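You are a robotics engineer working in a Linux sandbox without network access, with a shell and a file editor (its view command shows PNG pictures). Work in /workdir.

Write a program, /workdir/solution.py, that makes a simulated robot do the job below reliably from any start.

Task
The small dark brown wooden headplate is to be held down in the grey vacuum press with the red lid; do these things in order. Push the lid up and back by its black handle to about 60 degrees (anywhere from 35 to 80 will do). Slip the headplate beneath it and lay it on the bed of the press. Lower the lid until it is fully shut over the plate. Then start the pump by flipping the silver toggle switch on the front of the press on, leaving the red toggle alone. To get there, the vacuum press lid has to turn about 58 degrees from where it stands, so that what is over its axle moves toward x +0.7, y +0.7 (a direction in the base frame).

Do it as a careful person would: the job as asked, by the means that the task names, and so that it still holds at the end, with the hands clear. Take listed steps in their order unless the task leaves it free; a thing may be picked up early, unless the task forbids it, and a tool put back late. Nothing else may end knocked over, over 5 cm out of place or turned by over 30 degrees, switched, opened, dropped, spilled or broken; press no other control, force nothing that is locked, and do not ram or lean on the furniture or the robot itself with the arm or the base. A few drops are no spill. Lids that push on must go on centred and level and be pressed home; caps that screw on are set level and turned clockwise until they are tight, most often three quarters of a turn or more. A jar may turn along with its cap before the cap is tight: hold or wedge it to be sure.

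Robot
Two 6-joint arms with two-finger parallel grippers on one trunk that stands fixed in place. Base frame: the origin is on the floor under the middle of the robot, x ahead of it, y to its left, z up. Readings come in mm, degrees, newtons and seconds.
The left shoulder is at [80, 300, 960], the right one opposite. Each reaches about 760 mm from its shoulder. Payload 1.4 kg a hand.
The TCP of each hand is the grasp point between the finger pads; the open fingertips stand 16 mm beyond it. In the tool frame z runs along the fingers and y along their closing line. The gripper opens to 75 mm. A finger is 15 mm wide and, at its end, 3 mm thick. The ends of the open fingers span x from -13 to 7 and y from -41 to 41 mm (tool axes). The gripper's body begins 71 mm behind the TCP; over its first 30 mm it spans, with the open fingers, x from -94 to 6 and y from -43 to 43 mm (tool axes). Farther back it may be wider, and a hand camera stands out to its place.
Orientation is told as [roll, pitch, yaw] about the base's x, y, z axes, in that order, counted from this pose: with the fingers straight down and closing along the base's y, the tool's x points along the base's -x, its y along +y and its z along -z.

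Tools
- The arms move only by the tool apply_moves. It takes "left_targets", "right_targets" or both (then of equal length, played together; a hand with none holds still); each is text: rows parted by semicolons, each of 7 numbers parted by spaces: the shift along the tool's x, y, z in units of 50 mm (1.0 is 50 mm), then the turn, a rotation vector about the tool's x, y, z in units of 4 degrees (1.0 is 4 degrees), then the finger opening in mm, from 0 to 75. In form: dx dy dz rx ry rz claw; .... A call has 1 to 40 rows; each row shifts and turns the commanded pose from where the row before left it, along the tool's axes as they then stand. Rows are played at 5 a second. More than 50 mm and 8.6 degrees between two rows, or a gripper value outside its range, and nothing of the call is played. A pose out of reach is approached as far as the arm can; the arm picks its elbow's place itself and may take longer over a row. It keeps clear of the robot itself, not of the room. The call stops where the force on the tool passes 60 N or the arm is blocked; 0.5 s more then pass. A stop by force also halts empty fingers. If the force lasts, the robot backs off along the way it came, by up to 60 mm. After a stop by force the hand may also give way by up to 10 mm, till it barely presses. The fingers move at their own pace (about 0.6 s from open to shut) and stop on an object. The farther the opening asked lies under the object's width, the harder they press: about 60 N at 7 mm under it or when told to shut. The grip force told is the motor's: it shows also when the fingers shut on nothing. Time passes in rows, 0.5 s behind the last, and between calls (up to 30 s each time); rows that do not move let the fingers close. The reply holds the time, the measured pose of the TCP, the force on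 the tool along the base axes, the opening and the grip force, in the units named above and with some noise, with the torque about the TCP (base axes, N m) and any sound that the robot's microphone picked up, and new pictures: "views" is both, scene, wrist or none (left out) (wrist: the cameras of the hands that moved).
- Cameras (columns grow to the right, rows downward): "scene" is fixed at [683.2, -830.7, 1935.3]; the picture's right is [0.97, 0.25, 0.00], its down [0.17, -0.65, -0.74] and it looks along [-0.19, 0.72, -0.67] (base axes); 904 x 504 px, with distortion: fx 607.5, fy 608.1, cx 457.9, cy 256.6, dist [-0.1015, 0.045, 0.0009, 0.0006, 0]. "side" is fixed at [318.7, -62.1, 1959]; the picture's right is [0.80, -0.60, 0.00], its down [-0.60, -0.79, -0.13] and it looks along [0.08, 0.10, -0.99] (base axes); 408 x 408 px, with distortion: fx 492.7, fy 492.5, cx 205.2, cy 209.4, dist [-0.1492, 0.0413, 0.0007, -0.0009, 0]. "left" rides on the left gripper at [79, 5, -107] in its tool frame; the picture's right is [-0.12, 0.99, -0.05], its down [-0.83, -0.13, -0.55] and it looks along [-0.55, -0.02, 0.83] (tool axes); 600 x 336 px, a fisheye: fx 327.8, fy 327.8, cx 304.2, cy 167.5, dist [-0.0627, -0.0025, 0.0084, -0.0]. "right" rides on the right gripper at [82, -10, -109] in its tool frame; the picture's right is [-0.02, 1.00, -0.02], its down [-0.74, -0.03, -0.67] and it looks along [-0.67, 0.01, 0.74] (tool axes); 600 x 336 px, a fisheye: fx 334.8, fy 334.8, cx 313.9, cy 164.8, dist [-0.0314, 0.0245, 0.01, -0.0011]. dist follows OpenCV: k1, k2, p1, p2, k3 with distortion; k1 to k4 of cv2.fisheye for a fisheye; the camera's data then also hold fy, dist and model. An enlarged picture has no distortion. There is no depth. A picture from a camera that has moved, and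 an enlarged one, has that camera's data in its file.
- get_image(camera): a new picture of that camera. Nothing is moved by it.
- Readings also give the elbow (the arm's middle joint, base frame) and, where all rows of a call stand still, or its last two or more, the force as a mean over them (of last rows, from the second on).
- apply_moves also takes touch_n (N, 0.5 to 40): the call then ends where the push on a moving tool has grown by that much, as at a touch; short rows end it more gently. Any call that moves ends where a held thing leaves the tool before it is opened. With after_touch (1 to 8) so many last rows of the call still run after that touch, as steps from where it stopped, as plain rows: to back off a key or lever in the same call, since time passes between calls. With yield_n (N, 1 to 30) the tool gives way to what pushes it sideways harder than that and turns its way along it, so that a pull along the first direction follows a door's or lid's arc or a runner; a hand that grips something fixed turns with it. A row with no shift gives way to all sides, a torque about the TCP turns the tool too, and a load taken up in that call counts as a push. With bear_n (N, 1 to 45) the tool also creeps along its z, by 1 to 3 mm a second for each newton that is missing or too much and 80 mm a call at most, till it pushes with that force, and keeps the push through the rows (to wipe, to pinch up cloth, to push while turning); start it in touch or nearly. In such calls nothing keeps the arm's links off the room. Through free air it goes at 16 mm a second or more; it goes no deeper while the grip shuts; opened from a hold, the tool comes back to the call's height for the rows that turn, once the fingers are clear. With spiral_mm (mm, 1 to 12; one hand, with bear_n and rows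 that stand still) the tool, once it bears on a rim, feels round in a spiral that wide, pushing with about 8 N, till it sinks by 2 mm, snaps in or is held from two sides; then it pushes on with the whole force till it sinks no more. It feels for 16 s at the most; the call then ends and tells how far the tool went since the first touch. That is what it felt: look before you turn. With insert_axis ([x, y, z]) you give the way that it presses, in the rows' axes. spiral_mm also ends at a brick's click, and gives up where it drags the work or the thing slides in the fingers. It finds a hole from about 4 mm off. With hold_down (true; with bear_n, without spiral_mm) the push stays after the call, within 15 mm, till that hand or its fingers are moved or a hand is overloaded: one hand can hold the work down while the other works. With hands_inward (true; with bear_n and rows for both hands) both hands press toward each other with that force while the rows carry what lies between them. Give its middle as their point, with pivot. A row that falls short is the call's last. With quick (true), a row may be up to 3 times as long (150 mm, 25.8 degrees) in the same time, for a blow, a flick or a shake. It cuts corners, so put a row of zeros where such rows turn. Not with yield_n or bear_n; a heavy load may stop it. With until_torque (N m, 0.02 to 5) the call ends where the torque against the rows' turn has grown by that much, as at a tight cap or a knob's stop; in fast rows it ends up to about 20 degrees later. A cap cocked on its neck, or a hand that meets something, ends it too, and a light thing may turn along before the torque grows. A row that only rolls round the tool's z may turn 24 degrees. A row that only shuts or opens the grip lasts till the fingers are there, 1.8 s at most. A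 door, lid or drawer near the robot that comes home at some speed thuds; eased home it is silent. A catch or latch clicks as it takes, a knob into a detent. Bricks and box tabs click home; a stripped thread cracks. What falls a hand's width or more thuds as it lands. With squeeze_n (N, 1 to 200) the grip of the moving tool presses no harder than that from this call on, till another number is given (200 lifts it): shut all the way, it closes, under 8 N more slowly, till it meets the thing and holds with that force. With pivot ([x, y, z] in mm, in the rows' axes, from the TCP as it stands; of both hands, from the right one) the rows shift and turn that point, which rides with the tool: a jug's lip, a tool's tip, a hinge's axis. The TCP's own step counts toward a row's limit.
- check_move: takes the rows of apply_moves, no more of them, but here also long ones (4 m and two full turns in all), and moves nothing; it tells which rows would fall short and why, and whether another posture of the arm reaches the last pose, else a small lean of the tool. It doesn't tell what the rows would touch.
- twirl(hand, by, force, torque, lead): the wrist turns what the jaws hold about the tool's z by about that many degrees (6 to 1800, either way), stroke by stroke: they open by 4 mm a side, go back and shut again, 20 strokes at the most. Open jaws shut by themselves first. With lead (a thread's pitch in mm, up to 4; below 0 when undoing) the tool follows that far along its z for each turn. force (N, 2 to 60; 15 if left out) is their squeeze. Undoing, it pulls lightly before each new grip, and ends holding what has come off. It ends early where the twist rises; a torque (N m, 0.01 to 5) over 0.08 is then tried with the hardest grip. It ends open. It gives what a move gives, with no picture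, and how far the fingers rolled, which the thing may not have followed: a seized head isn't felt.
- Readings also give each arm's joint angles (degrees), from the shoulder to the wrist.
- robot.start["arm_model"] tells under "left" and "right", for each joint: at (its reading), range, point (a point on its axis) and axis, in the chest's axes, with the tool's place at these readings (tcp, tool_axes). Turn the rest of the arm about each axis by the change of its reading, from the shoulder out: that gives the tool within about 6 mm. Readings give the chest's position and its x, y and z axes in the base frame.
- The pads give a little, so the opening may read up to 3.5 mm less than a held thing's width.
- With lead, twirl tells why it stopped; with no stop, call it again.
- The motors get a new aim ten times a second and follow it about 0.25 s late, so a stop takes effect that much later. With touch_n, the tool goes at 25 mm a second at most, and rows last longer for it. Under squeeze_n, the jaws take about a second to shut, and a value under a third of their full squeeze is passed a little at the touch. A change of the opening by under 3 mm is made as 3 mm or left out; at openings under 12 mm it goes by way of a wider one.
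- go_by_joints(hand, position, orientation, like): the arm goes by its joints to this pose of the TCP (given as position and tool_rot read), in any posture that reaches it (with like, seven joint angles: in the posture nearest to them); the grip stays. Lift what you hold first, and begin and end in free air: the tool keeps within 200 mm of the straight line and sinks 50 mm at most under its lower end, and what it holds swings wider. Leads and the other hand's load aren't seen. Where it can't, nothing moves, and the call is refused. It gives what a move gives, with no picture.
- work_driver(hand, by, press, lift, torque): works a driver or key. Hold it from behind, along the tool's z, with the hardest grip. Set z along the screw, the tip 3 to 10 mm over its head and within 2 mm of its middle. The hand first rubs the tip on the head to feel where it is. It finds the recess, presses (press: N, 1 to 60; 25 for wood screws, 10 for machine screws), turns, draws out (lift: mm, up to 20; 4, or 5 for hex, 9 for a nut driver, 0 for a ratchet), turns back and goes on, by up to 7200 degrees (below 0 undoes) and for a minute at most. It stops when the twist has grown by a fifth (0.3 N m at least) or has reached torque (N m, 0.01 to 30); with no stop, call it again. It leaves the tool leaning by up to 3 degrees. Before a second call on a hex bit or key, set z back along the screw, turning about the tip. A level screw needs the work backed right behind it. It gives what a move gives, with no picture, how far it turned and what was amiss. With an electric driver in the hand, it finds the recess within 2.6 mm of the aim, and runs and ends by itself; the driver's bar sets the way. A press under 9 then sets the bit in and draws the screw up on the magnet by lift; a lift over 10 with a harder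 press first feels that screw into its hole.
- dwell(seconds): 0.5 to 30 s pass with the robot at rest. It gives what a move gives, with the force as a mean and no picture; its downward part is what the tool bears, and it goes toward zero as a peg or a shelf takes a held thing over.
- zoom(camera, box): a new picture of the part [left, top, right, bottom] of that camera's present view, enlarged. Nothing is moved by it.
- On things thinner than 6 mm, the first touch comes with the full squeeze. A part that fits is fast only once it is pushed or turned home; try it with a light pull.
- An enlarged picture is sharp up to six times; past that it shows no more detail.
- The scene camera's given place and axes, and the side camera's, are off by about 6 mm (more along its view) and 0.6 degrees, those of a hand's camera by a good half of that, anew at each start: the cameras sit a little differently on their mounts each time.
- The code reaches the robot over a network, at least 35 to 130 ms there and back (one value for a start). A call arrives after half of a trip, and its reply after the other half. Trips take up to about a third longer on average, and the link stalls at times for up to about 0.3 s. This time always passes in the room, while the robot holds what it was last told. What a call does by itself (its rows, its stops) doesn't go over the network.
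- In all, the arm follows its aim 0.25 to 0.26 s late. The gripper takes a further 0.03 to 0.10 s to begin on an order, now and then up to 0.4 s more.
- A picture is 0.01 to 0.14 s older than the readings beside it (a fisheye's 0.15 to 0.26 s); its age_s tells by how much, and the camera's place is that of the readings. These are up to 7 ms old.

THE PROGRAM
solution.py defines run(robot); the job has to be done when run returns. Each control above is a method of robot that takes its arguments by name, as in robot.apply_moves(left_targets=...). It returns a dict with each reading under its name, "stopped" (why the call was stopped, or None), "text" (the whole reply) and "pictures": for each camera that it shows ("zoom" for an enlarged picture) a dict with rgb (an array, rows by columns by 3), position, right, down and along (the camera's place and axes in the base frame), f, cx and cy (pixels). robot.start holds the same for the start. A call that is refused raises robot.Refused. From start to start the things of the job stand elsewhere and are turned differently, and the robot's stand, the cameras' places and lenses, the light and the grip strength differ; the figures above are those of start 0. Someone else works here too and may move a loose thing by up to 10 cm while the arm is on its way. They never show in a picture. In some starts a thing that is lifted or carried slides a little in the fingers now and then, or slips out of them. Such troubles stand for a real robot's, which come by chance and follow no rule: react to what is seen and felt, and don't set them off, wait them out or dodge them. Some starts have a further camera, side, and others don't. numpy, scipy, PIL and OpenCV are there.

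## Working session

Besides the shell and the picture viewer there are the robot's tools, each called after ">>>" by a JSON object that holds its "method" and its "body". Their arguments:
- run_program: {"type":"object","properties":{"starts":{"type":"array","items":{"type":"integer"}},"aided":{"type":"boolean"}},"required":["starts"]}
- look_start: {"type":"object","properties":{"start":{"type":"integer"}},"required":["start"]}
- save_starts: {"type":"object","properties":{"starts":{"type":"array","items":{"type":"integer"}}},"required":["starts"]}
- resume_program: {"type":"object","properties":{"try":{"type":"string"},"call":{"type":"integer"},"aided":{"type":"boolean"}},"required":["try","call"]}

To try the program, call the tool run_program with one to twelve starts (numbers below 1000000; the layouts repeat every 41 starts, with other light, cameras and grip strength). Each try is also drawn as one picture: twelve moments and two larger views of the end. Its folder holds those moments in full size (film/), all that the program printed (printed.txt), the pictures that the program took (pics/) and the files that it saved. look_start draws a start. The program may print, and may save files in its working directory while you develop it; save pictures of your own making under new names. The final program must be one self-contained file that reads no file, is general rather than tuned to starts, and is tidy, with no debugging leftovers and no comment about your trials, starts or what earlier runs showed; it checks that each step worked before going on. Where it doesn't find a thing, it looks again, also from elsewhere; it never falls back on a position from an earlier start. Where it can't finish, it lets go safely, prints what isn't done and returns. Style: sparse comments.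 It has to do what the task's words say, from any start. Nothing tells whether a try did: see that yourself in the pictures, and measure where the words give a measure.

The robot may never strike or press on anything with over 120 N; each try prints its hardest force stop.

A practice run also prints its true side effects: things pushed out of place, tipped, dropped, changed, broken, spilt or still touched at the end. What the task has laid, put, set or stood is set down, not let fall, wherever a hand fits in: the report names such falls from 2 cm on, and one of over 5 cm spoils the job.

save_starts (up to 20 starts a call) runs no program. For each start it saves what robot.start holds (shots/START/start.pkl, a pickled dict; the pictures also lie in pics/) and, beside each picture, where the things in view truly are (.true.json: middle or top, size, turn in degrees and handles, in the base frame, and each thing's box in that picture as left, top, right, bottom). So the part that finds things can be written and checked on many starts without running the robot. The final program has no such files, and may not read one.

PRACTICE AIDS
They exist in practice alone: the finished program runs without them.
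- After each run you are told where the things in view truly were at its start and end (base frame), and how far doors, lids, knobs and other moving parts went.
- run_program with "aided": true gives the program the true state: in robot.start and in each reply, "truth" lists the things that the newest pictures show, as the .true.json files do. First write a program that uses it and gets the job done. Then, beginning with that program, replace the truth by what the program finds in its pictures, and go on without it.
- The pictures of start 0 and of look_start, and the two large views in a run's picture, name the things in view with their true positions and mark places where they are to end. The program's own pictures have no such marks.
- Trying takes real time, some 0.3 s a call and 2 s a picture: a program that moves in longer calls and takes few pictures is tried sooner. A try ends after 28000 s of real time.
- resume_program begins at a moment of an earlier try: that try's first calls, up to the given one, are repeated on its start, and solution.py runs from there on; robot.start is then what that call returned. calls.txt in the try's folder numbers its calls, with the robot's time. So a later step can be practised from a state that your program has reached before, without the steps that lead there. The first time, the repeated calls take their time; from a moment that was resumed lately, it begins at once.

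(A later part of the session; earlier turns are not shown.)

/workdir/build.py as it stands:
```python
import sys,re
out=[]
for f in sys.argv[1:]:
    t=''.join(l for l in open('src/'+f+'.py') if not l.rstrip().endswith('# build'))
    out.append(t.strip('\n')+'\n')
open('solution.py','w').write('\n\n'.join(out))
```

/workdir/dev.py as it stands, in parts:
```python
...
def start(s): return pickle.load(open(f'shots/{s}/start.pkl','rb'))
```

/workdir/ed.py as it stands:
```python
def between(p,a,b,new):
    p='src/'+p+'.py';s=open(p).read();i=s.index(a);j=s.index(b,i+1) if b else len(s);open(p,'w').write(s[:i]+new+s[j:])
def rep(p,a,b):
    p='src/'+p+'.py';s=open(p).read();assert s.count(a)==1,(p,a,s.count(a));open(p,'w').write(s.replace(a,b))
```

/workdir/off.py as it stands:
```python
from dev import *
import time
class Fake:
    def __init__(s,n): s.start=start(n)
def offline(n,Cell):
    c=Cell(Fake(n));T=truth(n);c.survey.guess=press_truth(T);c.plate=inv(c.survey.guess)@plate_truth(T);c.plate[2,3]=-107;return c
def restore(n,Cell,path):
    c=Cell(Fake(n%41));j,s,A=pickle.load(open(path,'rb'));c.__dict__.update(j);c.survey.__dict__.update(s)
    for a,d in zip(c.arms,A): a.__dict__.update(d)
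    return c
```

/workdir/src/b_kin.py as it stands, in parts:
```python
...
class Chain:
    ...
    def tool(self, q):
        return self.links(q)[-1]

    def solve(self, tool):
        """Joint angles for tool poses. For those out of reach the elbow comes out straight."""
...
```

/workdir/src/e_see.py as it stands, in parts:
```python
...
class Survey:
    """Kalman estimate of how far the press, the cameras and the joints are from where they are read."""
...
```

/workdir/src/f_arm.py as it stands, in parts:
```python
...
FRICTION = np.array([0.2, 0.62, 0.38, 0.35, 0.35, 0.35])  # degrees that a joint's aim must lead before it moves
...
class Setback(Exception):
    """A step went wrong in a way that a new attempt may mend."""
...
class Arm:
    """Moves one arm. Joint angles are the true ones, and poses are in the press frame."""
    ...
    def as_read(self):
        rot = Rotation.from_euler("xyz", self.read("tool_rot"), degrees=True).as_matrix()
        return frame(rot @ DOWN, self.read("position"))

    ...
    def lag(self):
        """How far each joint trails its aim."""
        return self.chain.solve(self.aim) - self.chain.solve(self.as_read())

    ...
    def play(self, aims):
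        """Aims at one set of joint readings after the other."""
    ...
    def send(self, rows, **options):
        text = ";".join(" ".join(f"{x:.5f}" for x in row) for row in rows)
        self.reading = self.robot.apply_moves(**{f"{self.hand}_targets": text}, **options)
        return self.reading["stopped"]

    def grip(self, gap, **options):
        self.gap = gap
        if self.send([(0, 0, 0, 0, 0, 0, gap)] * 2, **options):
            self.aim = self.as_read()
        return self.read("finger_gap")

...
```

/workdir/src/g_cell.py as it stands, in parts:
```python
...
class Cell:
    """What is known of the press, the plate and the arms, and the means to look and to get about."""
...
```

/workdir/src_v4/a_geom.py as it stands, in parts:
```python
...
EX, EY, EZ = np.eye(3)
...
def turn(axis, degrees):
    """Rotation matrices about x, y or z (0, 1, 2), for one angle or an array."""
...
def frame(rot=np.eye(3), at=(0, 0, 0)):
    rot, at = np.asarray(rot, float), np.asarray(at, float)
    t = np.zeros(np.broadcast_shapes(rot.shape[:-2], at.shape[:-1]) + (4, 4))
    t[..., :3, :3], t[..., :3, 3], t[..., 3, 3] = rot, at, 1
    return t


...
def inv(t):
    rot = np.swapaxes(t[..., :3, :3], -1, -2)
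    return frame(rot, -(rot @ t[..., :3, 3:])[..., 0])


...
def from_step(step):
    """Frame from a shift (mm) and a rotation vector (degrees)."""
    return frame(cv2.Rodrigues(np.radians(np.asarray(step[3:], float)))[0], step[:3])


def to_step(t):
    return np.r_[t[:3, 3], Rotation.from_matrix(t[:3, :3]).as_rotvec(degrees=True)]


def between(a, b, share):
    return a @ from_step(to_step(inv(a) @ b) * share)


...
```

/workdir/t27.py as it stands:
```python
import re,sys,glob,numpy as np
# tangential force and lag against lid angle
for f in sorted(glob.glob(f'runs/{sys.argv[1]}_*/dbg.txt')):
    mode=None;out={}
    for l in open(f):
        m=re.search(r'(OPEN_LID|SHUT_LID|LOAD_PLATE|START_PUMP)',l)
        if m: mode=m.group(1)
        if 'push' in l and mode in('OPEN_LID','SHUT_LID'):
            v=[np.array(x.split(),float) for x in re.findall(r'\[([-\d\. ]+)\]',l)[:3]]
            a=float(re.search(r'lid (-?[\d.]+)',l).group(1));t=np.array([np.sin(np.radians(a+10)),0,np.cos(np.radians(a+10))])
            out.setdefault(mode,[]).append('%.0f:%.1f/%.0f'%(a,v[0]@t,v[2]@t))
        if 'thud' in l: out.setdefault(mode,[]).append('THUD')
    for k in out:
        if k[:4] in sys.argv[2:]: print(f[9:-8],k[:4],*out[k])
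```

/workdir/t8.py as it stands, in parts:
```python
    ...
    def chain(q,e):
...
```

```bash
cd /workdir && cat > src/y5.py <<'EOF'
def run(robot):
    np.set_printoptions(precision=1,suppress=True,linewidth=200)
    arm=Arm(robot,'left',Survey());q0=np.array([40.,0,90,20,0,0])
    def go(q): arm.play(np.linspace(arm.chain.solve(arm.aim),q,12)[1:])
    def show(n): print(n,'aim',arm.aim[:3,3],'read',arm.as_read()[:3,3],'lag',arm.lag(),[l for l in arm.reading['text'].split('\n') if 'reach' in l or 'stop' in l or 'row' in l],arm.reading['stopped'],round(arm.reading['clock'],1))
    go(q0);show('q0');A=arm.aim.copy();d=turn(2,40)@EX
    for step in (12,35):
        rows=[np.r_[step*d@A[:3,:3]/50,0,0,0,75]]*int(330/step)
        arm.send(rows);show('far');far=arm.as_read();print('  went',(far-A)[:3,3]@d,(far-A)[2,3])
        arm.send([np.r_[np.zeros(6),75]]*2);show('still')
        n=int(re.search(r'row (\d+)',arm.reading['text']+' row 0')[1])
        back=to_step(inv(far)@A);arm.aim=far;arm.play(arm.chain.solve(np.array([between(far,A,k/10) for k in range(1,11)])));show('back')
    print([k for k in arm.reading])
EOF
python build.py a_geom b_kin c_model d_fit e_see f_arm y5
```

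```text
(no output)
```

>>> {"method": "run_program", "body": {"starts": [10], "aided": true}}

```text
start 10: the program ran to its end; ended at 17 s after 7 calls; force stops 0; side effects: none; picture: runs/026_start10/film.png
truly, at the start (base frame, mm): vacuum press lid middle [595.0, -380.0, 1012.0], turned to -0.0 degrees (shut 0.0, open 95.0); walnut headplate middle [639.0, -130.0, 874.0], turned 179.0 degrees; vacuum press bed top [597.0, -381.0, 981.0], turned -97.0 degrees; vacuum press pump switch middle [465.0, -235.0, 912.0], turned to -0.0 degrees (shut 0.0, open 50.0); vacuum press vent valve middle [456.0, -314.0, 912.0], turned to -0.0 degrees (shut 0.0, open 50.0)
truly, at the end (base frame, mm): vacuum press lid middle [595.0, -380.0, 1012.0], turned to -0.0 degrees (shut 0.0, open 95.0); walnut headplate middle [639.0, -130.0, 874.0], turned 179.0 degrees; vacuum press bed top [597.0, -381.0, 981.0], turned -97.0 degrees; vacuum press pump switch middle [465.0, -235.0, 912.0], turned to -0.0 degrees (shut 0.0, open 50.0); vacuum press vent valve middle [456.0, -314.0, 912.0], turned to -0.0 degrees (shut 0.0, open 50.0)
truly, parts that move: vacuum press lid turns from 0 (shut) to 95 (open) degrees: -0 at the start, -0 to -0 on the way, -0 at the end; vacuum press pump switch turns from 0 (shut) to 50 (open) degrees: -0 at the start, -0 to -0 on the way, -0 at the end; vacuum press vent valve turns from 0 (shut) to 50 (open) degrees: -0 at the start, -0 to -0 on the way, -0 at the end
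q0 aim [ 424.5  605.8 1160.6] read [ 424.4  605.8 1150.1] lag [ 0.2 -0.6 -0.4 -0.7  0.4 -0.2] [] None 4.0
far aim [ 424.5  605.8 1160.6] read [ 543.1  706.6 1167.3] lag [ -0.1 -48.4  71.8 -22.5   0.   -0.4] ['left hand out of reach, approached as far as the arm can: row 14 (row 14: the arm is stretched; short by 11.0 mm and 0.0 degrees)'] None 7.5
  went 155.6181986986059 6.73712520281515
still aim [ 424.5  605.8 1160.6] read [ 543.   706.6 1167.7] lag [ -0.1 -49.   73.1 -23.2  -0.   -0.4] [] None 8.5
back aim [ 424.5  605.8 1160.6] read [ 429.6  608.3 1154.4] lag [ 0.2 -1.6  1.1 -0.6  0.3  0.3] [] None 11.2
far aim [ 424.5  605.8 1160.6] read [ 546.7  706.1 1157.1] lag [  0.1 -48.2  69.4 -21.4  -0.1   0.1] ['left hand out of reach, approached as far as the arm can: row 5 (row 5: the arm is stretched; short by 19.0 mm and 0.0 degrees)'] None 12.8
  went 158.054564888991 -3.462874797184895
still aim [ 424.5  605.8 1160.6] read [ 546.7  706.1 1157.3] lag [  0.1 -48.4  69.9 -21.6  -0.1   0.1] [] None 13.9
back aim [ 424.5  605.8 1160.6] read [ 426.3  606.1 1157.2] lag [ 0.2 -1.   1.4 -1.6  0.3  0.3] [] None 16.6
['stopped', 'text', 'clock', 'left_position', 'left_tool_rot', 'left_ft_force', 'left_moment', 'left_finger_gap', 'left_grasp_force', 'left_joint angles', 'left_elbow', 'right_position', 'right_tool_rot', 'right_ft_force', 'right_moment', 'right_finger_gap', 'right_grasp_force', 'right_joint angles', 'right_elbow', "left joints allow a turn about the tool's z of", 'chest position', 'chest axes', 'truth', 'pictures']
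```

```bash
cd /workdir && cat > e1.py <<'EOF'
from ed import *
between('f_arm','''            stopped = self.send(rows[first:first + 40])''','    def grip(','''            cut = self.send(rows[first:first + 40])
            self.aim = self.as_read() if cut else marks[:first + 41][-1]
            if not cut:
                continue
            short, emptied = "out of reach" in cut, "left the tool" in cut
            if emptied and self.load is not None:
                raise Setback("the headplate slipped")
            if not (short or emptied):
                raise Setback(f"the {self.hand} arm was {cut}")
            row = min(first + int(re.search(r"\\d+|$", cut).group() or 1), len(rows))
            if row + short <= len(rows):
                self.play(self.chain.solve(np.array(marks[row + short:])))
            return

    def send(self, rows, **options):
        """Plays rows, and tells what cut the call short, if anything."""
        text = ";".join(" ".join(f"{x:.5f}" for x in row) for row in rows)
        self.reading = self.robot.apply_moves(**{f"{self.hand}_targets": text}, **options)
        return self.reading["stopped"] or re.search("out of reach.*|$", self.reading["text"]).group()

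''')
EOF
python e1.py; python t27.py 025 SHUT; python t27.py 024 SHUT;  python t27.py 023 SHUT
```

```text
start11 SHUT 52:0.7/-0 52:0.1/2 52:-0.5/2 52:-1.1/2 52:-1.8/1 52:-2.0/2 52:-2.7/1 51:-2.9/1 51:-3.0/1 50:-3.1/1 49:-3.4/1 47:-3.3/1 44:-3.3/2 41:-3.4/1 38:-3.4/0 35:-3.3/0 31:-3.1/-2 28:-2.6/0 25:-2.4/0 22:-2.1/1 18:-2.2/-2 15:-1.8/-0 11:-1.6/-2 9:-1.2/2 6:-1.2/-1 2:-1.0/-8 -0:-0.2/-4 -0:-2.0/0 -0:0.0/1
start19 SHUT 53:0.2/1 53:0.1/2 53:-0.5/1 53:-1.1/1 53:-1.1/1 52:-1.2/1 52:-1.3/1 50:-1.4/-1 48:-1.1/1 45:-1.0/-0 41:-0.8/0 38:-0.6/-1 35:-0.4/0 31:-0.2/-1 29:0.1/2 26:0.1/-0 23:0.5/3 20:0.2/1 17:0.4/1 14:0.5/2 12:0.4/2 9:0.4/3 7:0.2/1 5:0.2/1 4:0.2/2 3:-0.0/-1 2:0.1/1 2:0.1/1 2:-0.0/0 0:-0.1/-2 -0:-2.0/-2 -0:0.0/0
start42 SHUT 50:0.5/-0 50:0.2/2 50:-0.4/2 50:-1.0/2 50:-1.7/1 50:-2.5/-0 50:-2.3/2 50:-2.7/2 49:-3.5/-1 47:-3.4/-2 45:-3.0/-1 42:-2.6/0 39:-2.4/1 35:-2.3/-1 32:-2.0/0 28:-1.8/-3 25:-1.3/-1 22:-1.0/-0 19:-0.7/2 15:-0.9/-4 13:-0.2/-1 9:0.0/1 7:0.2/-1 5:0.4/1 4:0.2/-1 2:0.4/-2 2:0.7/0 2:0.7/1 2:0.1/2 1:-0.6/-1 -0:-2.0/-3 -0:0.0/1
start45 SHUT 40:1.3/7 40:1.3/8 40:0.8/0 40:0.1/3 40:-0.5/1 40:-0.5/4 40:-1.3/0 40:-1.3/4 40:-2.1/-0 40:-1.9/5 40:-2.7/-3 39:-2.2/3 39:-3.1/0 39:-3.0/3 39:-3.9/0 39:-4.0/3 38:-5.0/-0 38:-4.9/3 38:-6.0/1 38:-6.1/2 38:-7.3/1 38:-7.4/1 38:-8.7/1 37:-8.7/1 37:-8.9/2 37:-9.3/2 36:-10.7/-0 36:-10.6/1 35:-10.7/2 34:-10.9/2 33:-11.2/2 32:-11.3/3 30:-11.5/2 28:-11.5/3 26:-11.5/3 24:-11.6/5 22:-11.9/5 20:-12.1/4 18:-12.3/4 16:-12.4/1 13:-12.3/2 10:-12.4/0 THUD -0:-12.7/-31 -0:-2.0/-5 -0:0.0/1
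start51 SHUT 53:0.6/0 53:0.1/2 53:-0.4/2 53:-1.1/2 53:-1.8/2 53:-2.6/1 53:-3.4/1 53:-3.3/3 52:-3.8/1 52:-4.8/-1 51:-4.4/-0 49:-4.3/0 46:-4.0/1 42:-3.9/0 39:-3.7/1 36:-3.6/-0 33:-3.3/0 30:-3.1/1 26:-3.0/-1 23:-2.7/0 20:-2.6/-2 16:-2.3/-3 12:-1.9/-5 8:-1.1/-6 6:-0.5/-3 4:-0.2/-4 3:0.2/-0 3:0.4/0 3:0.5/2 2:-0.2/-2 THUD -0:-2.0/-4 -0:0.0/1
start58 SHUT 56:0.7/0 56:0.1/2 56:-0.5/2 56:-1.1/2 55:-1.8/-0 55:-1.8/3 55:-2.2/2 54:-3.0/-0 53:-2.9/0 52:-2.9/1 49:-2.8/2 46:-2.9/1 42:-2.7/0 40:-2.5/0 36:-2.5/-1 33:-2.0/-0 30:-1.8/1 27:-1.7/-0 24:-1.5/1 20:-1.4/-1 16:-1.1/-3 13:-0.7/-3 10:-0.2/-2 7:-0.0/-2 6:0.3/-0 4:0.5/0 4:0.5/1 3:0.5/1 2:0.5/1 THUD -0:0.3/4 -0:-0.4/1 -0:-0.9/1 -0:-1.6/1 -0:-2.3/1 -0:-2.0/6 -0:0.0/1
start15 SHUT 59:0.1/2 59:0.1/4 59:-0.5/2 59:-1.1/2 59:-1.8/0 59:-1.8/3 59:-2.0/2 59:-2.8/1 58:-2.9/1 58:-2.9/2 58:-3.2/2 58:-4.1/-0 56:-4.0/-1 54:-3.7/-0 51:-3.5/1 48:-3.3/-0 44:-3.1/0 41:-2.8/0 38:-2.6/1 35:-2.4/2 32:-2.4/2 29:-2.5/4 27:-2.6/3 24:-2.8/2 21:-2.8/2 18:-2.8/3 16:-2.9/3 13:-3.1/1 9:-3.0/-0 6:-2.8/-0 4:-2.7/-1 3:-2.5/-0 2:-2.3/-1 0:-2.0/2 0:0.0/1
start16 SHUT 58:0.6/0 58:0.1/3 58:-0.5/1 58:-1.0/1 57:-1.2/2 57:-1.8/1 57:-1.9/2 57:-2.6/1 56:-2.7/1 56:-2.7/2 55:-3.1/-0 53:-3.1/-0 51:-2.8/2 47:-3.0/1 44:-2.7/0 39:-2.7/-3 36:-2.0/-2 33:-1.5/0 30:-1.3/-0 27:-1.0/0 THUD -0:-2.4/-16 -0:0.0/-2
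start21 SHUT 52:0.9/8 52:0.7/-0 52:0.0/3 52:-0.5/2 52:-1.1/2 52:-1.8/2 52:-2.6/0 51:-2.4/2 50:-2.8/1 50:-3.0/1 48:-3.2/1 46:-3.3/1 43:-3.1/1 40:-3.2/-0 37:-2.8/1 34:-2.6/4 32:-2.8/3 29:-2.9/3 26:-2.9/3 23:-2.9/2 20:-2.9/1 17:-2.6/1 14:-2.5/-0 11:-2.2/1 1:-2.5/-25 -0:-2.0/-3 -0:0.0/1
start25 SHUT 59:0.7/0 59:0.1/2 59:-0.4/1 59:-1.1/2 59:-1.7/1 59:-2.5/2 59:-3.4/1 59:-4.3/-0 58:-4.0/-0 56:-4.0/0 53:-3.8/-0 49:-3.6/-1 46:-3.1/2 43:-3.0/0 40:-2.9/-1 37:-2.6/1 33:-2.5/-1 30:-2.2/-0 27:-1.9/1 24:-1.8/0 20:-1.6/0 16:-1.4/-2 12:-1.1/-3 8:-0.6/-7 6:0.1/-1 4:0.3/-2 4:0.7/1 3:0.6/3 2:-0.1/-3 0:0.2/-4 -0:-2.0/-6 -0:0.0/4
start26 SHUT 52:0.7/-1 52:0.0/2 52:-0.6/2 52:-1.1/1 51:-1.8/0 51:-1.8/1 50:-1.8/3 48:-2.1/2 46:-2.3/1 43:-2.1/2 41:-2.2/3 38:-2.3/2 35:-2.2/2 32:-2.1/2 29:-2.0/2 26:-2.0/3 24:-2.0/2 21:-2.0/2 18:-1.9/2 15:-1.8/1 11:-1.7/-1 8:-1.4/-0 5:-1.2/-5 2:-0.8/-7 -0:-2.0/-5 -0:0.0/1
start29 SHUT 55:0.2/-0 55:0.1/4 55:-0.4/2 55:-1.1/-1 54:-1.0/-1 52:-0.8/2 49:-0.8/0 46:-0.5/0 42:-0.3/0 39:-0.2/-1 36:0.1/1 33:0.3/-0 30:0.5/4 28:0.4/2 25:0.5/3 22:0.4/1 19:0.4/2 17:0.4/2 14:0.4/1 11:0.5/1 8:0.7/4 6:0.3/-0 4:0.5/-0 3:0.6/1 2:0.4/-2 1:0.7/1 1:0.7/1 -0:-2.0/-2 -0:0.0/1
start13 SHUT 54:0.6/-0 54:0.0/2 54:-0.5/1 54:-1.2/2 53:-1.9/2 53:-2.6/1 53:-3.5/2 53:-4.4/1 53:-4.5/2 52:-5.6/-0 52:-5.4/0 49:-5.3/-1 46:-4.9/-1 43:-4.4/-1 40:-4.1/-2 36:-3.7/-2 33:-3.2/-3 29:-2.7/-3 26:-2.3/-1 23:-1.8/-1 20:-1.5/1 18:-1.3/4 16:-1.4/6 14:-1.8/3 9:-2.0/-6 6:-1.3/-6 3:-0.7/-4 2:-0.1/-1 2:0.0/1 2:0.0/1 2:-0.1/2 1:-0.6/-0 1:-0.5/2 1:-1.2/0 -0:-2.0/0 -0:0.0/1
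start14 SHUT 50:0.6/-0 50:0.1/2 50:-0.5/2 50:-1.2/1 50:-1.3/2 50:-2.0/2 49:-2.8/1 49:-2.9/2 49:-3.8/1 49:-4.0/1 48:-4.0/1 47:-4.1/-0 45:-3.9/0 42:-3.6/1 39:-3.6/-1 36:-3.2/-1 33:-2.9/0 29:-2.7/-2 26:-2.3/0 23:-2.0/0 19:-1.9/0 16:-1.6/0 13:-1.3/-0 7:-1.3/-8 4:-0.5/-8 4:0.5/2 3:-0.2/-1 2:-0.1/-1 1:0.1/-1 -0:-2.0/-4 -0:0.0/1
start22 SHUT 54:0.6/0 54:0.0/3 54:-0.5/2 54:-1.2/2 54:-1.9/2 53:-2.6/1 53:-2.7/1 53:-3.5/1 53:-3.7/1 53:-3.9/2 53:-4.9/1 52:-5.9/1 52:-6.1/1 52:-6.1/2 51:-7.5/-1 50:-6.9/1 49:-7.0/2 48:-7.1/3 45:-7.3/1 41:-7.3/-2 38:-6.8/-2 35:-6.2/2 32:-6.1/1 29:-6.1/1 27:-5.9/2 24:-5.9/2 22:-5.9/3 19:-5.9/4 14:-6.2/-8 THUD -0:-6.0/-40 -0:-2.0/-3 -0:0.0/1
start27 SHUT 56:0.7/0 56:0.1/2 56:-0.5/2 56:-1.2/2 56:-1.8/2 55:-2.6/1 55:-2.7/1 54:-3.7/-1 54:-3.3/1 52:-3.3/1 50:-3.4/-0 47:-3.1/1 43:-3.0/-0 40:-2.8/0 38:-2.6/2 34:-2.7/1 32:-2.4/2 28:-2.4/-1 25:-2.1/0 22:-1.9/1 18:-1.7/1 16:-1.5/3 11:-1.7/-6 5:-1.1/-12 3:0.1/-7 3:1.0/2 2:0.4/2 1:-0.3/-4 -0:-2.0/-2 -0:0.0/1
start28 SHUT 52:0.9/13 52:0.7/-0 52:0.1/1 52:-0.2/4 52:-0.8/1 52:-0.9/2 52:-1.6/0 52:-1.6/3 51:-2.4/-0 51:-2.3/1 49:-2.4/1 47:-2.4/-0 44:-2.2/-0 40:-1.9/-1 37:-1.7/-1 33:-1.3/-2 30:-0.9/-2 27:-0.6/-2 24:-0.2/-1 21:0.1/-1 17:0.3/-1 14:0.6/-2 10:0.8/-3 6:1.2/-1 THUD -0:1.1/8 -0:0.3/-3 -0:0.7/4 -0:0.0/-5 -0:0.6/3 -0:-0.1/-3 -0:0.2/0 -0:0.3/2 -0:-0.3/-4 -0:-2.0/-23 -0:0.0/-6
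start8 SHUT 39:0.6/1 39:0.1/2 39:-0.4/0 39:-0.3/4 39:-1.0/1 39:-1.0/2 38:-1.7/0 38:-1.6/3 38:-2.3/1 38:-2.5/1 38:-2.5/2 37:-3.4/-0 37:-3.3/2 36:-3.3/2 35:-3.5/3 34:-3.6/2 33:-3.7/5 32:-4.1/3 31:-4.3/2 29:-4.5/2 27:-4.5/3 24:-4.5/1 20:-4.4/-2 17:-3.9/-1 13:-3.8/-4 9:-3.2/-6 4:-2.7/-12 2:-1.3/-5 2:-0.6/-1 -0:-2.0/-4 -0:0.0/1
```

```bash
cd /workdir && for r in "025 45" "023 22" "024 21" "024 16" "023 28" "023 8" "023 13" "024 15" "025 19" "024 29" "025 42" "025 58"; do set -- $r; n=$(awk '/SHUT_LID/{f=1} f' runs/$1_start$2/dbg.txt | grep -m1 "grip (5.5" | awk '{print $1}'); n2=$(awk '/SHUT_LID/{f=1} f' runs/$1_start$2/dbg.txt | grep -m1 " push " | awk '{print $1}'); e=$(grep -m1 START_PUMP runs/$1_start$2/dbg.txt | awk '{print $1}'); echo "== $r"; ./lq $1 $2 $((n2-2)) $((n2-2)); ./lq $1 $2 $((e-16)) $((e-16));  ./lq $1 $2 $((e-12)) $((e-12)); done
```

```text
== 025 45
181 q 20.9 49.5 41.5 -0.2 1.3 93.5 | lag -0.1 -0.4 -1.0 0.2 -0.1 0.0
248 q 19.5 41.8 65.8 -16.1 -0.9 93.4 | lag -0.0 7.0 2.7 16.1 2.1 -2.8
252 q 18.8 38.9 77.1 -24.8 -2.2 93.5 | lag 0.3 7.7 2.8 17.8 2.7 -3.2
== 023 22
214 q -0.8 24.3 49.9 39.7 -6.9 -93.1 | lag 0.1 1.9 -1.8 1.1 0.3 0.5
238 q -0.8 0.8 96.9 11.6 -6.0 -92.2 | lag -0.2 3.6 3.1 8.4 -1.2 1.7
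242 q -0.9 -6.1 114.6 -2.5 -5.9 -92.2 | lag -0.3 3.8 2.9 7.5 -1.7 1.6
== 024 21
119 q -6.5 22.1 57.3 34.3 -9.3 -91.8 | lag 0.7 1.0 -1.1 0.9 0.5 -0.4
152 q -6.3 4.1 95.6 11.3 -7.7 -91.8 | lag 0.3 2.2 2.4 3.8 -1.0 1.0
156 q -6.5 -2.0 111.7 -0.2 -7.5 -91.8 | lag 0.2 2.6 1.7 2.6 -1.7 0.9
== 024 16
120 q 4.7 22.5 51.7 36.8 9.0 66.1 | lag -0.2 1.0 -1.3 0.8 -0.3 0.5
131 q 3.0 20.6 55.8 35.0 5.5 66.2 | lag -0.5 2.1 1.6 6.4 0.6 -1.0
135 q -2.6 14.8 67.2 30.4 -5.3 65.9 | lag -0.2 2.3 1.7 5.4 0.7 -1.6
== 023 28
286 q -3.4 25.8 51.7 36.0 -7.3 -91.5 | lag 0.5 -0.8 1.8 -1.1 0.8 0.4
324 q -3.8 -2.9 128.5 -21.8 -6.7 -91.0 | lag 0.5 -0.2 1.0 -1.4 0.1 0.1
328 q -3.8 -3.0 131.4 -24.3 -7.9 -90.9 | lag 0.6 -0.1 0.8 -0.4 1.2 0.2
== 023 8
240 q -5.3 52.8 26.4 21.1 0.7 88.1 | lag 0.1 2.7 -5.5 3.5 0.7 -0.1
261 q -10.6 49.5 42.3 9.7 -15.1 89.6 | lag 0.7 4.2 1.1 6.7 3.0 -1.0
265 q -15.8 51.3 52.0 -3.4 -30.9 92.9 | lag 1.6 3.8 1.2 3.7 4.0 -0.8
== 023 13
131 q -23.0 22.9 52.9 40.2 24.1 100.8 | lag -0.4 0.2 0.3 -0.7 -0.3 -0.3
158 q -14.8 -6.0 122.2 -1.1 32.0 103.1 | lag -0.7 0.9 1.1 -0.8 0.9 -0.8
162 q -14.4 -6.1 127.2 -7.9 32.6 102.6 | lag -0.7 0.8 0.7 -2.1 1.1 0.1
== 024 15
124 q 40.2 20.7 49.8 38.4 28.3 37.4 | lag -0.3 0.7 -0.9 0.2 -0.2 -0.1
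150 q 6.0 9.6 89.3 17.9 -40.9 51.6 | lag 0.3 2.1 0.9 2.9 0.6 -0.8
154 q -0.2 16.2 96.0 5.7 -59.1 54.5 | lag 0.8 1.9 0.6 1.1 1.2 -0.5
== 025 19
163 q -14.3 30.9 42.1 33.6 24.3 45.5 | lag -0.0 1.0 -0.7 0.5 0.0 -0.2
184 q -43.9 27.8 79.5 5.1 -46.3 64.8 | lag 1.4 1.1 0.9 -0.2 -0.7 0.1
188 q -47.2 36.0 82.2 -10.8 -60.5 72.5 | lag 1.5 0.8 0.6 -0.2 0.1 -0.1
== 024 29
126 q -20.6 30.7 40.2 32.4 13.8 38.3 | lag 0.1 0.4 0.5 -0.2 0.6 -0.5
145 q -46.9 30.2 70.0 11.6 -43.2 53.4 | lag 1.3 1.1 1.1 0.8 -2.3 0.1
149 q -50.6 37.0 73.0 1.4 -56.0 58.5 | lag 1.6 0.9 0.8 -0.3 -2.0 0.1
== 025 42
154 q -12.2 34.8 42.6 27.8 -2.6 69.7 | lag 0.3 1.1 -0.3 -0.3 0.1 0.1
175 q -31.3 34.5 69.0 10.2 -50.0 67.1 | lag 1.7 1.8 0.7 -0.3 0.7 0.1
179 q -34.1 41.6 67.7 7.0 -61.8 64.7 | lag 1.7 1.4 0.0 -0.8 0.4 0.1
== 025 58
162 q -1.1 22.9 50.2 41.9 -4.2 -91.4 | lag -0.1 0.4 0.4 -1.0 0.1 0.2
188 q -0.4 -14.1 132.3 -11.6 -2.5 -91.0 | lag -0.4 1.2 0.2 -1.4 -1.8 -0.2
192 q -0.7 -14.1 138.0 -18.9 -3.0 -91.0 | lag -0.1 0.8 -0.1 -1.6 -1.3 -0.3
```

```bash
cd /workdir && cat > t56.py <<'EOF'
import re,sys,glob,numpy as np
for f in sorted(glob.glob('runs/*/dbg.txt')):
    if f[5:8]<sys.argv[1]: continue
    mode=None;out={'OPEN_LID':[],'SHUT_LID':[]}
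    for l in open(f):
        m=re.search(r'(OPEN_LID|SHUT_LID|LOAD_PLATE|START_PUMP)',l)
        if m: mode=m.group(1)
        if ' push ' in l and mode in out and '[lid' in l:
            v=[np.array(x.split(),float) for x in re.findall(r'\[([-\d\. ]+)\]',l)[:3]]
            a=float(re.search(r'lid (-?[\d.]+)',l).group(1));t=np.array([np.sin(np.radians(a+10)),0,np.cos(np.radians(a+10))])
            out[mode].append((a,v[0]@t,float(re.search(r'([\d.]+)  \[lid',l)[1])))
    o,s=(np.array(out[k]).reshape(-1,3) for k in out)
    g=lambda x,a,b,c=1:np.median(x[(x[:,0]>a)&(x[:,0]<b),c]).round(1) if ((x[:,0]>a)&(x[:,0]<b)).any() else None
    if len(o): print(f[5:-8],'open peak %.1f'%o[:,1].max(),g(o,15,28),g(o,30,45),'top %.0f'%o[:,0].max(),'gap',g(o,30,45,2),'| shut',g(s,30,45),g(s,15,28),'gap',g(s,15,28,2))
EOF
python t56.py 018
```

```text
018_start17 open peak 5.6 2.8 2.7 top 56 gap 8.0 | shut -2.9 -0.9 gap 5.6
018_start20 open peak 5.3 1.8 0.5 top 50 gap 4.6 | shut -3.0 -1.8 gap 5.9
018_start23 open peak 5.4 2.4 1.8 top 50 gap 5.6 | shut -4.0 -2.4 gap 5.9
018_start28 open peak 9.3 5.2 4.5 top 54 gap 8.7 | shut -1.3 -0.0 gap 6.0
018_start4 open peak 4.4 2.1 0.2 top 40 gap 5.4 | shut None None gap None
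018_start8 open peak 7.6 4.2 1.8 top 40 gap 5.6 | shut None None gap None
019_start10 open peak 5.4 2.1 2.1 top 53 gap 5.7 | shut -2.4 -1.1 gap 5.7
019_start45 open peak 5.4 2.6 1.0 top 40 gap 4.5 | shut -2.5 -3.0 gap 6.2
019_start49 open peak 7.8 3.7 1.5 top 41 gap 5.2 | shut None None gap None
019_start6 open peak 7.7 6.1 4.1 top 59 gap 7.3 | shut -0.8 -0.8 gap 6.5
019_start8 open peak 7.8 4.2 2.2 top 42 gap 5.6 | shut None None gap None
019_start9 open peak 8.9 5.6 4.6 top 53 gap 9.1 | shut -2.2 -0.3 gap 5.7
022_start22 open peak 9.0 6.3 7.4 top 54 gap 9.8 | shut None None gap None
022_start28 open peak 9.1 7.4 6.8 top 52 gap 8.8 | shut None None gap None
022_start6 open peak 7.7 5.9 4.0 top 59 gap 7.6 | shut -0.2 0.1 gap 6.2
022_start8 open peak 7.7 4.7 2.9 top 40 gap 5.6 | shut -1.1 -2.6 gap 5.6
023_start13 open peak 7.6 4.4 3.8 top 54 gap 9.7 | shut -3.9 -1.5 gap 9.4
023_start14 open peak 7.8 3.7 4.0 top 50 gap 8.4 | shut -3.4 -1.9 gap 4.4
023_start22 open peak 8.9 5.7 6.2 top 54 gap 9.8 | shut -6.8 -5.9 gap 9.0
023_start27 open peak 5.3 2.3 2.5 top 56 gap 6.4 | shut -2.7 -1.9 gap 4.5
023_start28 open peak 6.9 3.1 2.8 top 52 gap 6.8 | shut -1.7 -0.1 gap 6.2
023_start8 open peak 7.7 4.0 2.5 top 39 gap 5.2 | shut -2.5 -4.4 gap 6.4
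024_start11 open peak 6.5 3.6 3.5 top 52 gap 8.4 | shut None None gap None
024_start15 open peak 8.8 5.3 4.4 top 59 gap 9.5 | shut -2.6 -2.8 gap 9.5
024_start16 open peak 7.6 4.3 2.5 top 58 gap 8.3 | shut -2.4 -1.0 gap 6.1
024_start19 open peak 9.0 5.5 4.2 top 54 gap 9.0 | shut None None gap None
024_start21 open peak 4.4 1.2 1.7 top 52 gap 6.2 | shut -2.8 -2.9 gap 5.5
024_start25 open peak 6.9 1.0 0.1 top 59 gap 5.1 | shut -2.7 -1.7 gap 6.2
024_start26 open peak 5.3 1.4 1.5 top 52 gap 6.4 | shut -2.2 -2.0 gap 6.1
024_start29 open peak 7.8 5.4 3.7 top 55 gap 8.0 | shut 0.1 0.4 gap 6.1
025_start11 open peak 5.4 2.5 3.2 top 52 gap 8.4 | shut -3.3 -2.1 gap 6.2
025_start19 open peak 8.9 6.4 5.1 top 53 gap 9.2 | shut -0.6 0.3 gap 4.6
025_start42 open peak 9.1 6.1 4.6 top 51 gap 9.6 | shut -2.4 -0.9 gap 6.2
025_start45 open peak 4.2 2.1 1.5 top 40 gap 4.7 | shut -4.9 -12.0 gap 7.0
025_start51 open peak 7.7 5.0 3.8 top 53 gap 8.5 | shut -3.6 -2.6 gap 6.3
025_start58 open peak 7.8 5.2 6.0 top 56 gap 9.6 | shut -2.5 -1.4 gap 5.8
```

```bash
cd /workdir && grep stroke runs/025_start45/dbg.txt; W=125 ./lg 025 45 170 90 | grep -v "^26\|^27" | sed -e 's/ sw -0 pl.*//' | awk 'NR<45 || NR%2==0'; ls runs/025_start45/film
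```

```text
  4   5.9  stroke right [  0.   8. -15.   5. -90.] [ 37.   8.   0.   5. -90.] 9.5
 11  24.0  stroke right [ -0.  16. -12. -20.  90.] [ 40.  16.   3. -20.  90.] 10.7
 54  99.7  stroke None
164 306.8  stroke right [ 39.7  16.    3.  -20.   90. ] [  0.  16.   3. -20.  90.] 12.0
170 325.1 look right lid 39.8/0.4 ('jump', ([3.8, -4.8, -2.]), ([-0. , 0.2, -0.3, 1.1, -0. , -4.6])) [lid 39.6
174 329.7 settle [-60.7 28.3 213.2] miss [0.6 -1.8 2. 0.2 -0.1 0.3]
176 330.8 look right lid 40.1/0.4 ('jump', ([1.1, -0.6, -0.1]), ([-0. , 0.3, -0.3, 1.3, 0. , -4.5])) [lid 39.6
181 335.7 settle [-50.1 24.7 204.3] miss [0.7 0.4 0.2 -0.3 0.1 -0.2]
182 336.9 line [-42.3 21.8 203.9] miss [-1. 3. -1. -0.6 -0.1 0.1] [lid 39.7
183 338.1 push [0. 0. 2.] at [-43.4 20.2 218.6] off [-0.1 -1.1 11.7] F [13.1 -4.2 3.6] 6.2 [lid 39.7
184 339.6 out [-72.3 32.3 243.8] [lid 39.7
187 342.0 settle [-71.3 32.4 232.4] miss [0.4 -1.6 2. 0.3 0.4 -0.4]
189 343.2 look right lid 40.2/0.4 ('jump', ([1.3, 1. , -0.5]), ([0. , 0.3, -0.4, 1.4, 0. , -4.2])) [lid 39.7
193 347.9 settle [-59.5 28.3 214.2] miss [1.9 0.8 -1. -0.3 0.6 -0.1]
195 349.0 look right lid 40.1/0.4 ('jump', ([-0.1, 0.3, -0.3]), ([0.1, 0.3, -0.4, 1.4, 0. , -4.2])) [lid 39.7
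202 355.8 settle [-49.9 24.7 204.5] miss [1.7 -0.3 -1.4 0.3 0.2 0.3]
203 357.2 line [-42. 21.8 204.1] miss [-2.8 3.3 -1.5 -0.5 -0.4 -0.2] [lid 39.6
204 358.8 push [0. 0. 2.] at [-45.3 18.9 221.2] off [-1.1 -0.8 13.8] F [-5.1 2. -3.3] 6.2 [lid 39.6
205 360.2 out [-73.8 31.3 252.3] [lid 39.6
208 362.9 settle [-71. 32.4 232.6] miss [1. -1.2 1. 0.3 0.1 0.2]
210 364.0 look right lid 40.2/0.4 ('jump', ([-0.4, -0.1, 0.6]), ([0. , 0.3, -0.4, 1.3, 0.1, -4.3])) [lid 39.6
211 365.4 settle [-59.5 28.3 214.2] miss [-0.8 0.3 -1.6 -0. -0.2 0.1]
213 366.5 look right lid 40.1/0.4 ('jump', ([0. , 0.1, 0.4]), ([0. , 0.3, -0.4, 1.3, 0.1, -4.3])) [lid 39.6
214 368.5 settle [-50.1 24.7 204.3] miss [-0.5 -0.8 0.4 -0.2 0.3 -0.2]
215 369.7 line [-42.2 21.8 203.9] miss [1.9 -0.4 -1.8 0.7 0.1 0.1] [lid 39.7
216 370.8 grip (5.5,) 6.2
217 371.6 push [1.8 0. -0.9] at [-42.6 25. 203.] off [0.8 0.9 -0.8] F [-13.5 4.5 -2.5] 6.2 [lid 39.7
218 377.8 push [2.7 -0. -3.] at [-40.8 24.3 201.3] off [4.3 2.1 -0.1] F [-0.9 -0.6 4.8] 5.9 [lid 40.1
219 381.2 push [2.2 0. -3.4] at [-40.9 24.5 200.] off [2.4 2.3 -1.2] F [-10.6 1.8 0.8] 5.9 [lid 40.1
220 383.5 push [2.1 0. -3.4] at [-39.8 24.2 201.4] off [3.6 2. 2.] F [4. -2.7 7.4] 5.9 [lid 40.4
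221 389.3 push [1.6 0. -3.9] at [-40.1 24.4 200.] off [1.2 2.3 -0.9] F [-10.4 1.9 2.2] 5.9 [lid 40.4
222 394.0 push [1.6 0. -3.9] at [-39.8 24.1 201.2] off [3. 2. 2.5] F [3. -2. 6.4] 5.9 [lid 40.4
223 399.6 push [1. 0. -4.4] at [-40.5 24.5 199.5] off [0.4 2.4 -0.9] F [-10.3 2.5 2.5] 5.9 [lid 40.1
224 405.0 push [1.1 0. -4.3] at [-40.1 24. 200.6] off [3.4 1.9 3.] F [2.8 -2. 7.] 5.9 [lid 40.1
225 411.1 push [0.5 0. -4.8] at [-40.9 24.3 195.4] off [0.4 2.2 -4.4] F [-3.4 -0.1 5.1] 5.9 [lid 39.9
226 417.8 push [1. 0. -4.5] at [-42.4 23.9 195.7] off [2.3 1.7 1.4] F [6.3 -3.8 8.5] 5.9 [lid 39.1
227 420.2 push [0.3 0. -5.] at [-42.8 23.8 194.2] off [0.9 1.6 -0.8] F [-9.7 1.2 3.7] 5.9 [lid 39.0
228 423.1 push [0.4 0. -5.] at [-42.9 23.7 194.9] off [2.3 1.6 2.] F [2.8 -2. 9.1] 5.9 [lid 38.9
229 425.3 push [-0.3 0. -5.6] at [-43.3 23.7 193.5] off [1. 1.5 -0.4] F [-8.4 2.5 4.1] 6.2 [lid 38.7
230 427.6 push [-0.3 0. -5.7] at [-43.2 23.6 193.7] off [2.2 1.5 1.5] F [0.1 -1.1 8.3] 5.9 [lid 38.7
231 429.8 push [-1.1 0. -6.3] at [-43.8 23.6 192.3] off [0.6 1.4 -0.7] F [-10.9 2.4 3.7] 6.2 [lid 38.5
232 433.2 push [-0.9 0. -6.3] at [-44.1 23.2 192.2] off [2.7 1. 2.] F [-3.5 -0.1 7.] 5.9 [lid 38.2
233 435.9 push [-1.8 0. -7.] at [-44.4 23.2 191.3] off [0.9 1.1 -0.1] F [-11.7 2.8 4.9] 6.2 [lid 38.2
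234 437.7 push [-1.8 0. -7.1] at [-44.5 23.2 191.5] off [1.6 1. 1.2] F [-1.6 -0.7 9.5] 6.2 [lid 38.1
235 439.1 push [-2.7 0. -7.9] at [-44.9 22.7 190.7] off [1.1 0.6 0.4] F [-2.7 -0.5 9.] 6.2 [lid 38.0
236 440.4 push [-2.8 0. -8.] at [-45.1 22.5 190.5] off [1.2 0.4 0.8] F [-1.8 -0.8 8.7] 6.2 [lid 37.9
237 442.0 push [-3.7 0. -8.9] at [-45.6 21.9 188.9] off [1.1 -0.2 -0.3] F [-5.5 0.2 8.3] 6.6 [lid 37.7
238 444.0 push [-3.6 0. -9.] at [-46.6 21.8 187.1] off [1.6 -0.3 -0.] F [-7.7 2.7 7.6] 6.6 [lid 37.3
240 446.7 push [-3.9 0. -9.4] at [-48.5 20.5 186.3] off [1. -1.6 1.4] F [-3.1 1.1 9.7] 6.6 [lid 36.7
242 450.8 push [-4.7 0. -10.4] at [-50.7 20.1 182.2] off [1.5 -2. 0.6] F [-3.9 1.4 10.8] 7.0 [lid 35.9
244 454.2 push [-4.6 0. -10.8] at [-54.3 21. 177.6] off [2. -1.2 1.3] F [-5.2 1.7 11.3] 7.0 [lid 34.4
246 457.7 push [-4.4 0. -11.3] at [-59.8 21.3 171.] off [2.2 -0.8 1.9] F [-6.4 1.8 11.8] 7.0 [lid 32.3
248 461.2 push [-3.5 0. -11.8] at [-70.4 21.8 157.3] off [2. -0.3 2.3] F [-9.2 1.8 11.2] 7.0 [lid 28.0
250 464.3 push [-2.7 0. -12.2] at [-79.5 22.1 143.6] off [2.6 -0.1 4.] F [-15.7 3.7 11.3] 7.0 [lid 23.9
252 466.8 push [-2. 0. -12.8] at [-87. 22.3 130.7] off [1.9 0.2 3.9] F [-16.4 2.7 12.4] 7.0 [lid 20.4
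254 469.2 FORCE [-23.3, -12.9, 12.2]
255 470.7 FORCE [-21.4, -13.2, 13.4]
256 471.9 FORCE [-26.0, -14.9, 13.2]
257 473.3 TEXT ['heard: thud']
257 473.3 push [0.6 0. -13.] at [-114.6 22.6 55.9] off [-9.3 0.4 -29.4] F [-42.8 7. 13.8] 7.0 [lid -0.0
280 532.3 push [-0. 0. 0.2] at [-160. 135.8 -79.2] off [-0.7 0.7 -0.] F [-0.4 1.7 -0.5] 0.0 [lid -0.0
282 534.4 push [-0.1 0. 0.6] at [-160.1 134.9 -75.7] off [0.7 -0.1 -6.5] F [0.8 5.1 -1.7] 0.0 [lid -0.0 sw 0 pl [-8. 30.8 7.]
284 536.4 push [-0.3 0. 2.] at [-160.1 135.1 -75.3] off [0. 0. -1.7] F [0.7 0.9 -3.7] 0.0 [lid -0.0 sw 0 pl [-8. 30.8 7.] -10
00_0s.png
01_24s.png
02_53s.png
03_81s.png
04_112s.png
05_153s.png
06_190s.png
07_247s.png
08_308s.png
09_381s.png
10_482s.png
11_581s.png
```

```bash
cd /workdir && cat > t57.py <<'EOF'
from off import *
from g_cell import *
import re
np.set_printoptions(precision=2,suppress=True,linewidth=200)
c=Cell(Fake(0))
for d in sorted(glob.glob('runs/02[345]_*')):
    rows=[l.split() for l in open(d+'/lag.txt')]
    for arm in c.arms:
        stops=[int(l.split()[0]) for l in open(d+'/dbg.txt') if ('stopped in' in l or 'out of reach' in l) and arm.hand+' hand' in l]+[999]
        R=[r for r in rows if r[1]==arm.hand and int(r[0])<stops[0] and r[2] in('line','travel','settle','raise_hands','carry_to') and r[3]=='0']
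        if len(R)<12: continue
        X=np.array([r[4:] for r in R],float);q,lag,mv,last=X[:,:6],X[:,6:12],X[:,12:18],X[:,18:]
        w=(np.abs(last)>.6)&(np.sign(last)==np.sign(mv))&(q[:,2:3]>35);H=frame(at=arm.aim[:3,3])
        def res(p): return ((arm.chain.solve(H@from_step(p[:6])@inv(H)@arm.chain.tool(q+lag))-q-np.sign(last)*p[6:])*w).ravel()
        s=least_squares(res,np.r_[np.zeros(6),FRICTION],loss='soft_l1',f_scale=.2)
        st=start(int(d.split('start')[1])) if int(d.split('start')[1])<30 else None
        print(d[5:],arm.hand,len(R),s.x[:6],s.x[6:],'rms %.2f'%np.sqrt((res(s.x)**2).sum()/w.sum()),st and (st[arm.hand+'_position'],st[arm.hand+'_tool_rot']))
EOF
export OMP_NUM_THREADS=1; python t57.py
```

```text
023_start13 right 50 [ 0.3   1.15  0.12  0.09  0.08 -0.01] [0.26 0.51 0.4  0.32 0.38 0.25] rms 0.44 ([397.0, -299.2, 884.2], [-0.4, -0.1, 0.6])
023_start14 right 100 [ 1.12  2.08 -1.86  0.28 -0.01 -0.03] [0.24 0.66 0.42 0.27 0.28 0.22] rms 0.51 ([398.5, -298.6, 884.9], [0.3, -0.4, 0.4])
023_start22 left 19 [-1.1   0.01  0.66 -0.04  0.06  0.2 ] [0.12 0.51 0.37 0.4  0.33 0.32] rms 0.34 ([397.3, 297.3, 886.1], [-0.4, -0.2, -0.6])
023_start22 right 39 [-0.01  0.92 -1.08 -0.07  0.1   0.23] [0.46 0.61 0.31 0.39 0.32 0.31] rms 0.42 ([306.7, -301.7, 884.6], [-0.4, -0.4, 0.2])
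023_start27 left 13 [ 0.22 -0.96  1.52 -0.09 -0.28  0.13] [0.28 0.42 0.28 0.5  0.11 0.3 ] rms 0.22 ([395.9, 301.5, 886.4], [-0.2, 0.1, 0.1])
023_start27 right 23 [-0.81 -1.2  -0.94 -0.01  0.1  -0.05] [0.21 0.46 0.37 0.39 0.25 0.22] rms 0.18 ([302.9, -297.9, 884.4], [0.3, 0.6, 0.3])
023_start8 left 69 [-0.75 -1.23 -1.37  0.04  0.1   0.29] [0.25 0.69 0.37 0.41 0.41 0.34] rms 0.40 ([398.0, 300.5, 891.9], [-0.6, 0.6, -0.2])
024_start11 left 16 [ 0.07  0.64  0.2   0.06 -0.18  0.11] [0.19 0.81 0.28 0.11 0.38 0.29] rms 0.30 ([398.0, 295.8, 886.0], [-0.6, -0.4, -0.8])
024_start11 right 21 [-1.5   0.65 -0.94  0.04  0.08  0.35] [0.16 0.63 0.34 0.24 0.37 0.35] rms 0.33 ([306.6, -299.9, 884.6], [-0.4, -0.3, 0.7])
024_start15 left 33 [-0.56  0.42  0.34 -0.05 -0.15 -0.04] [0.11 0.52 0.4  0.42 0.36 0.2 ] rms 0.31 ([160.5, 539.4, 888.4], [0.4, -0.5, 0.3])
024_start16 left 25 [-1.22 -0.8  -1.09 -0.14  0.07 -0.1 ] [0.2  0.56 0.36 0.4  0.35 0.3 ] rms 0.26 ([306.6, 300.5, 885.2], [0.5, -0.3, -0.5])
024_start19 left 36 [ 0.41  1.6  -0.98 -0.06 -0.08 -0.15] [0.24 0.52 0.43 0.32 0.27 0.34] rms 0.21 ([396.7, 299.7, 885.4], [0.3, 0.0, -0.4])
024_start19 right 14 [-0.9  -0.52  0.73 -0.15 -0.13  0.11] [0.35 0.39 0.25 0.45 0.34 0.26] rms 0.26 ([396.6, -299.6, 884.6], [-0.3, 0.0, 0.5])
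024_start21 right 40 [-1.81  0.79 -0.37  0.18  0.02  0.49] [0.46 0.54 0.37 0.36 0.24 0.37] rms 0.38 ([306.4, -302.4, 884.3], [-0.3, -0.3, 0.0])
024_start25 left 14 [ 1.61  0.84  2.5   0.22 -0.12  0.18] [0.18 0.45 0.4  0.42 0.29 0.19] rms 0.35 ([397.1, 303.4, 884.7], [0.4, 0.0, 0.1])
024_start25 right 12 [-1.2  -1.64 -2.28 -0.23  0.29 -0.04] [0.24 0.23 0.56 0.18 0.25 0.3 ] rms 0.41 ([295.3, -376.7, 884.3], [0.1, -0.8, 0.5])
024_start26 right 49 [-1.43  0.58 -0.12  0.17  0.06  0.28] [0.33 0.49 0.45 0.44 0.3  0.31] rms 0.33 ([398.2, -297.8, 884.3], [0.3, -0.2, 0.5])
024_start29 left 37 [-0.79  0.7   1.08  0.31  0.02 -0.07] [0.27 0.67 0.46 0.42 0.34 0.27] rms 0.33 ([397.6, 298.4, 884.3], [0.4, -0.2, -0.6])
025_start11 left 17 [ 0.66  0.21  0.24 -0.1  -0.19  0.16] [0.13 0.72 0.35 0.29 0.32 0.24] rms 0.32 ([398.0, 295.8, 886.0], [-0.6, -0.4, -0.8])
025_start11 right 17 [-0.54 -0.95 -0.52 -0.07  0.06  0.01] [0.17 0.59 0.41 0.42 0.32 0.31] rms 0.25 ([306.6, -299.9, 884.6], [-0.4, -0.3, 0.7])
025_start19 left 40 [-0.63 -0.7   0.85  0.04 -0.03 -0.09] [0.18 0.57 0.52 0.39 0.29 0.33] rms 0.38 ([396.7, 299.7, 885.4], [0.3, 0.0, -0.4])
025_start19 right 13 [-1.82 -2.43  0.44 -0.18 -0.06 -0.22] [0.08 0.57 0.44 0.61 0.38 0.29] rms 0.30 ([396.6, -299.6, 884.6], [-0.3, 0.0, 0.5])
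025_start42 left 47 [-0.84  0.17  1.02  0.1   0.05  0.07] [0.26 0.65 0.45 0.42 0.32 0.33] rms 0.31 None
025_start45 left 32 [ 0.03  0.56  0.02 -0.06 -0.03 -0.13] [0.17 0.62 0.35 0.37 0.34 0.33] rms 0.40 None
025_start45 right 67 [-0.34 -1.21 -0.87 -0.13 -0.03  0.11] [0.25 0.78 0.6  0.52 0.21 0.22] rms 0.35 None
025_start51 right 15 [-1.02  0.31 -1.25  0.04  0.28  0.02] [0.1  0.32 0.43 0.39 0.24 0.27] rms 0.16 None
025_start58 right 41 [-0.56  2.39  0.19  0.05  0.09  0.05] [0.09 0.6  0.51 0.48 0.29 0.38] rms 0.40 None
```

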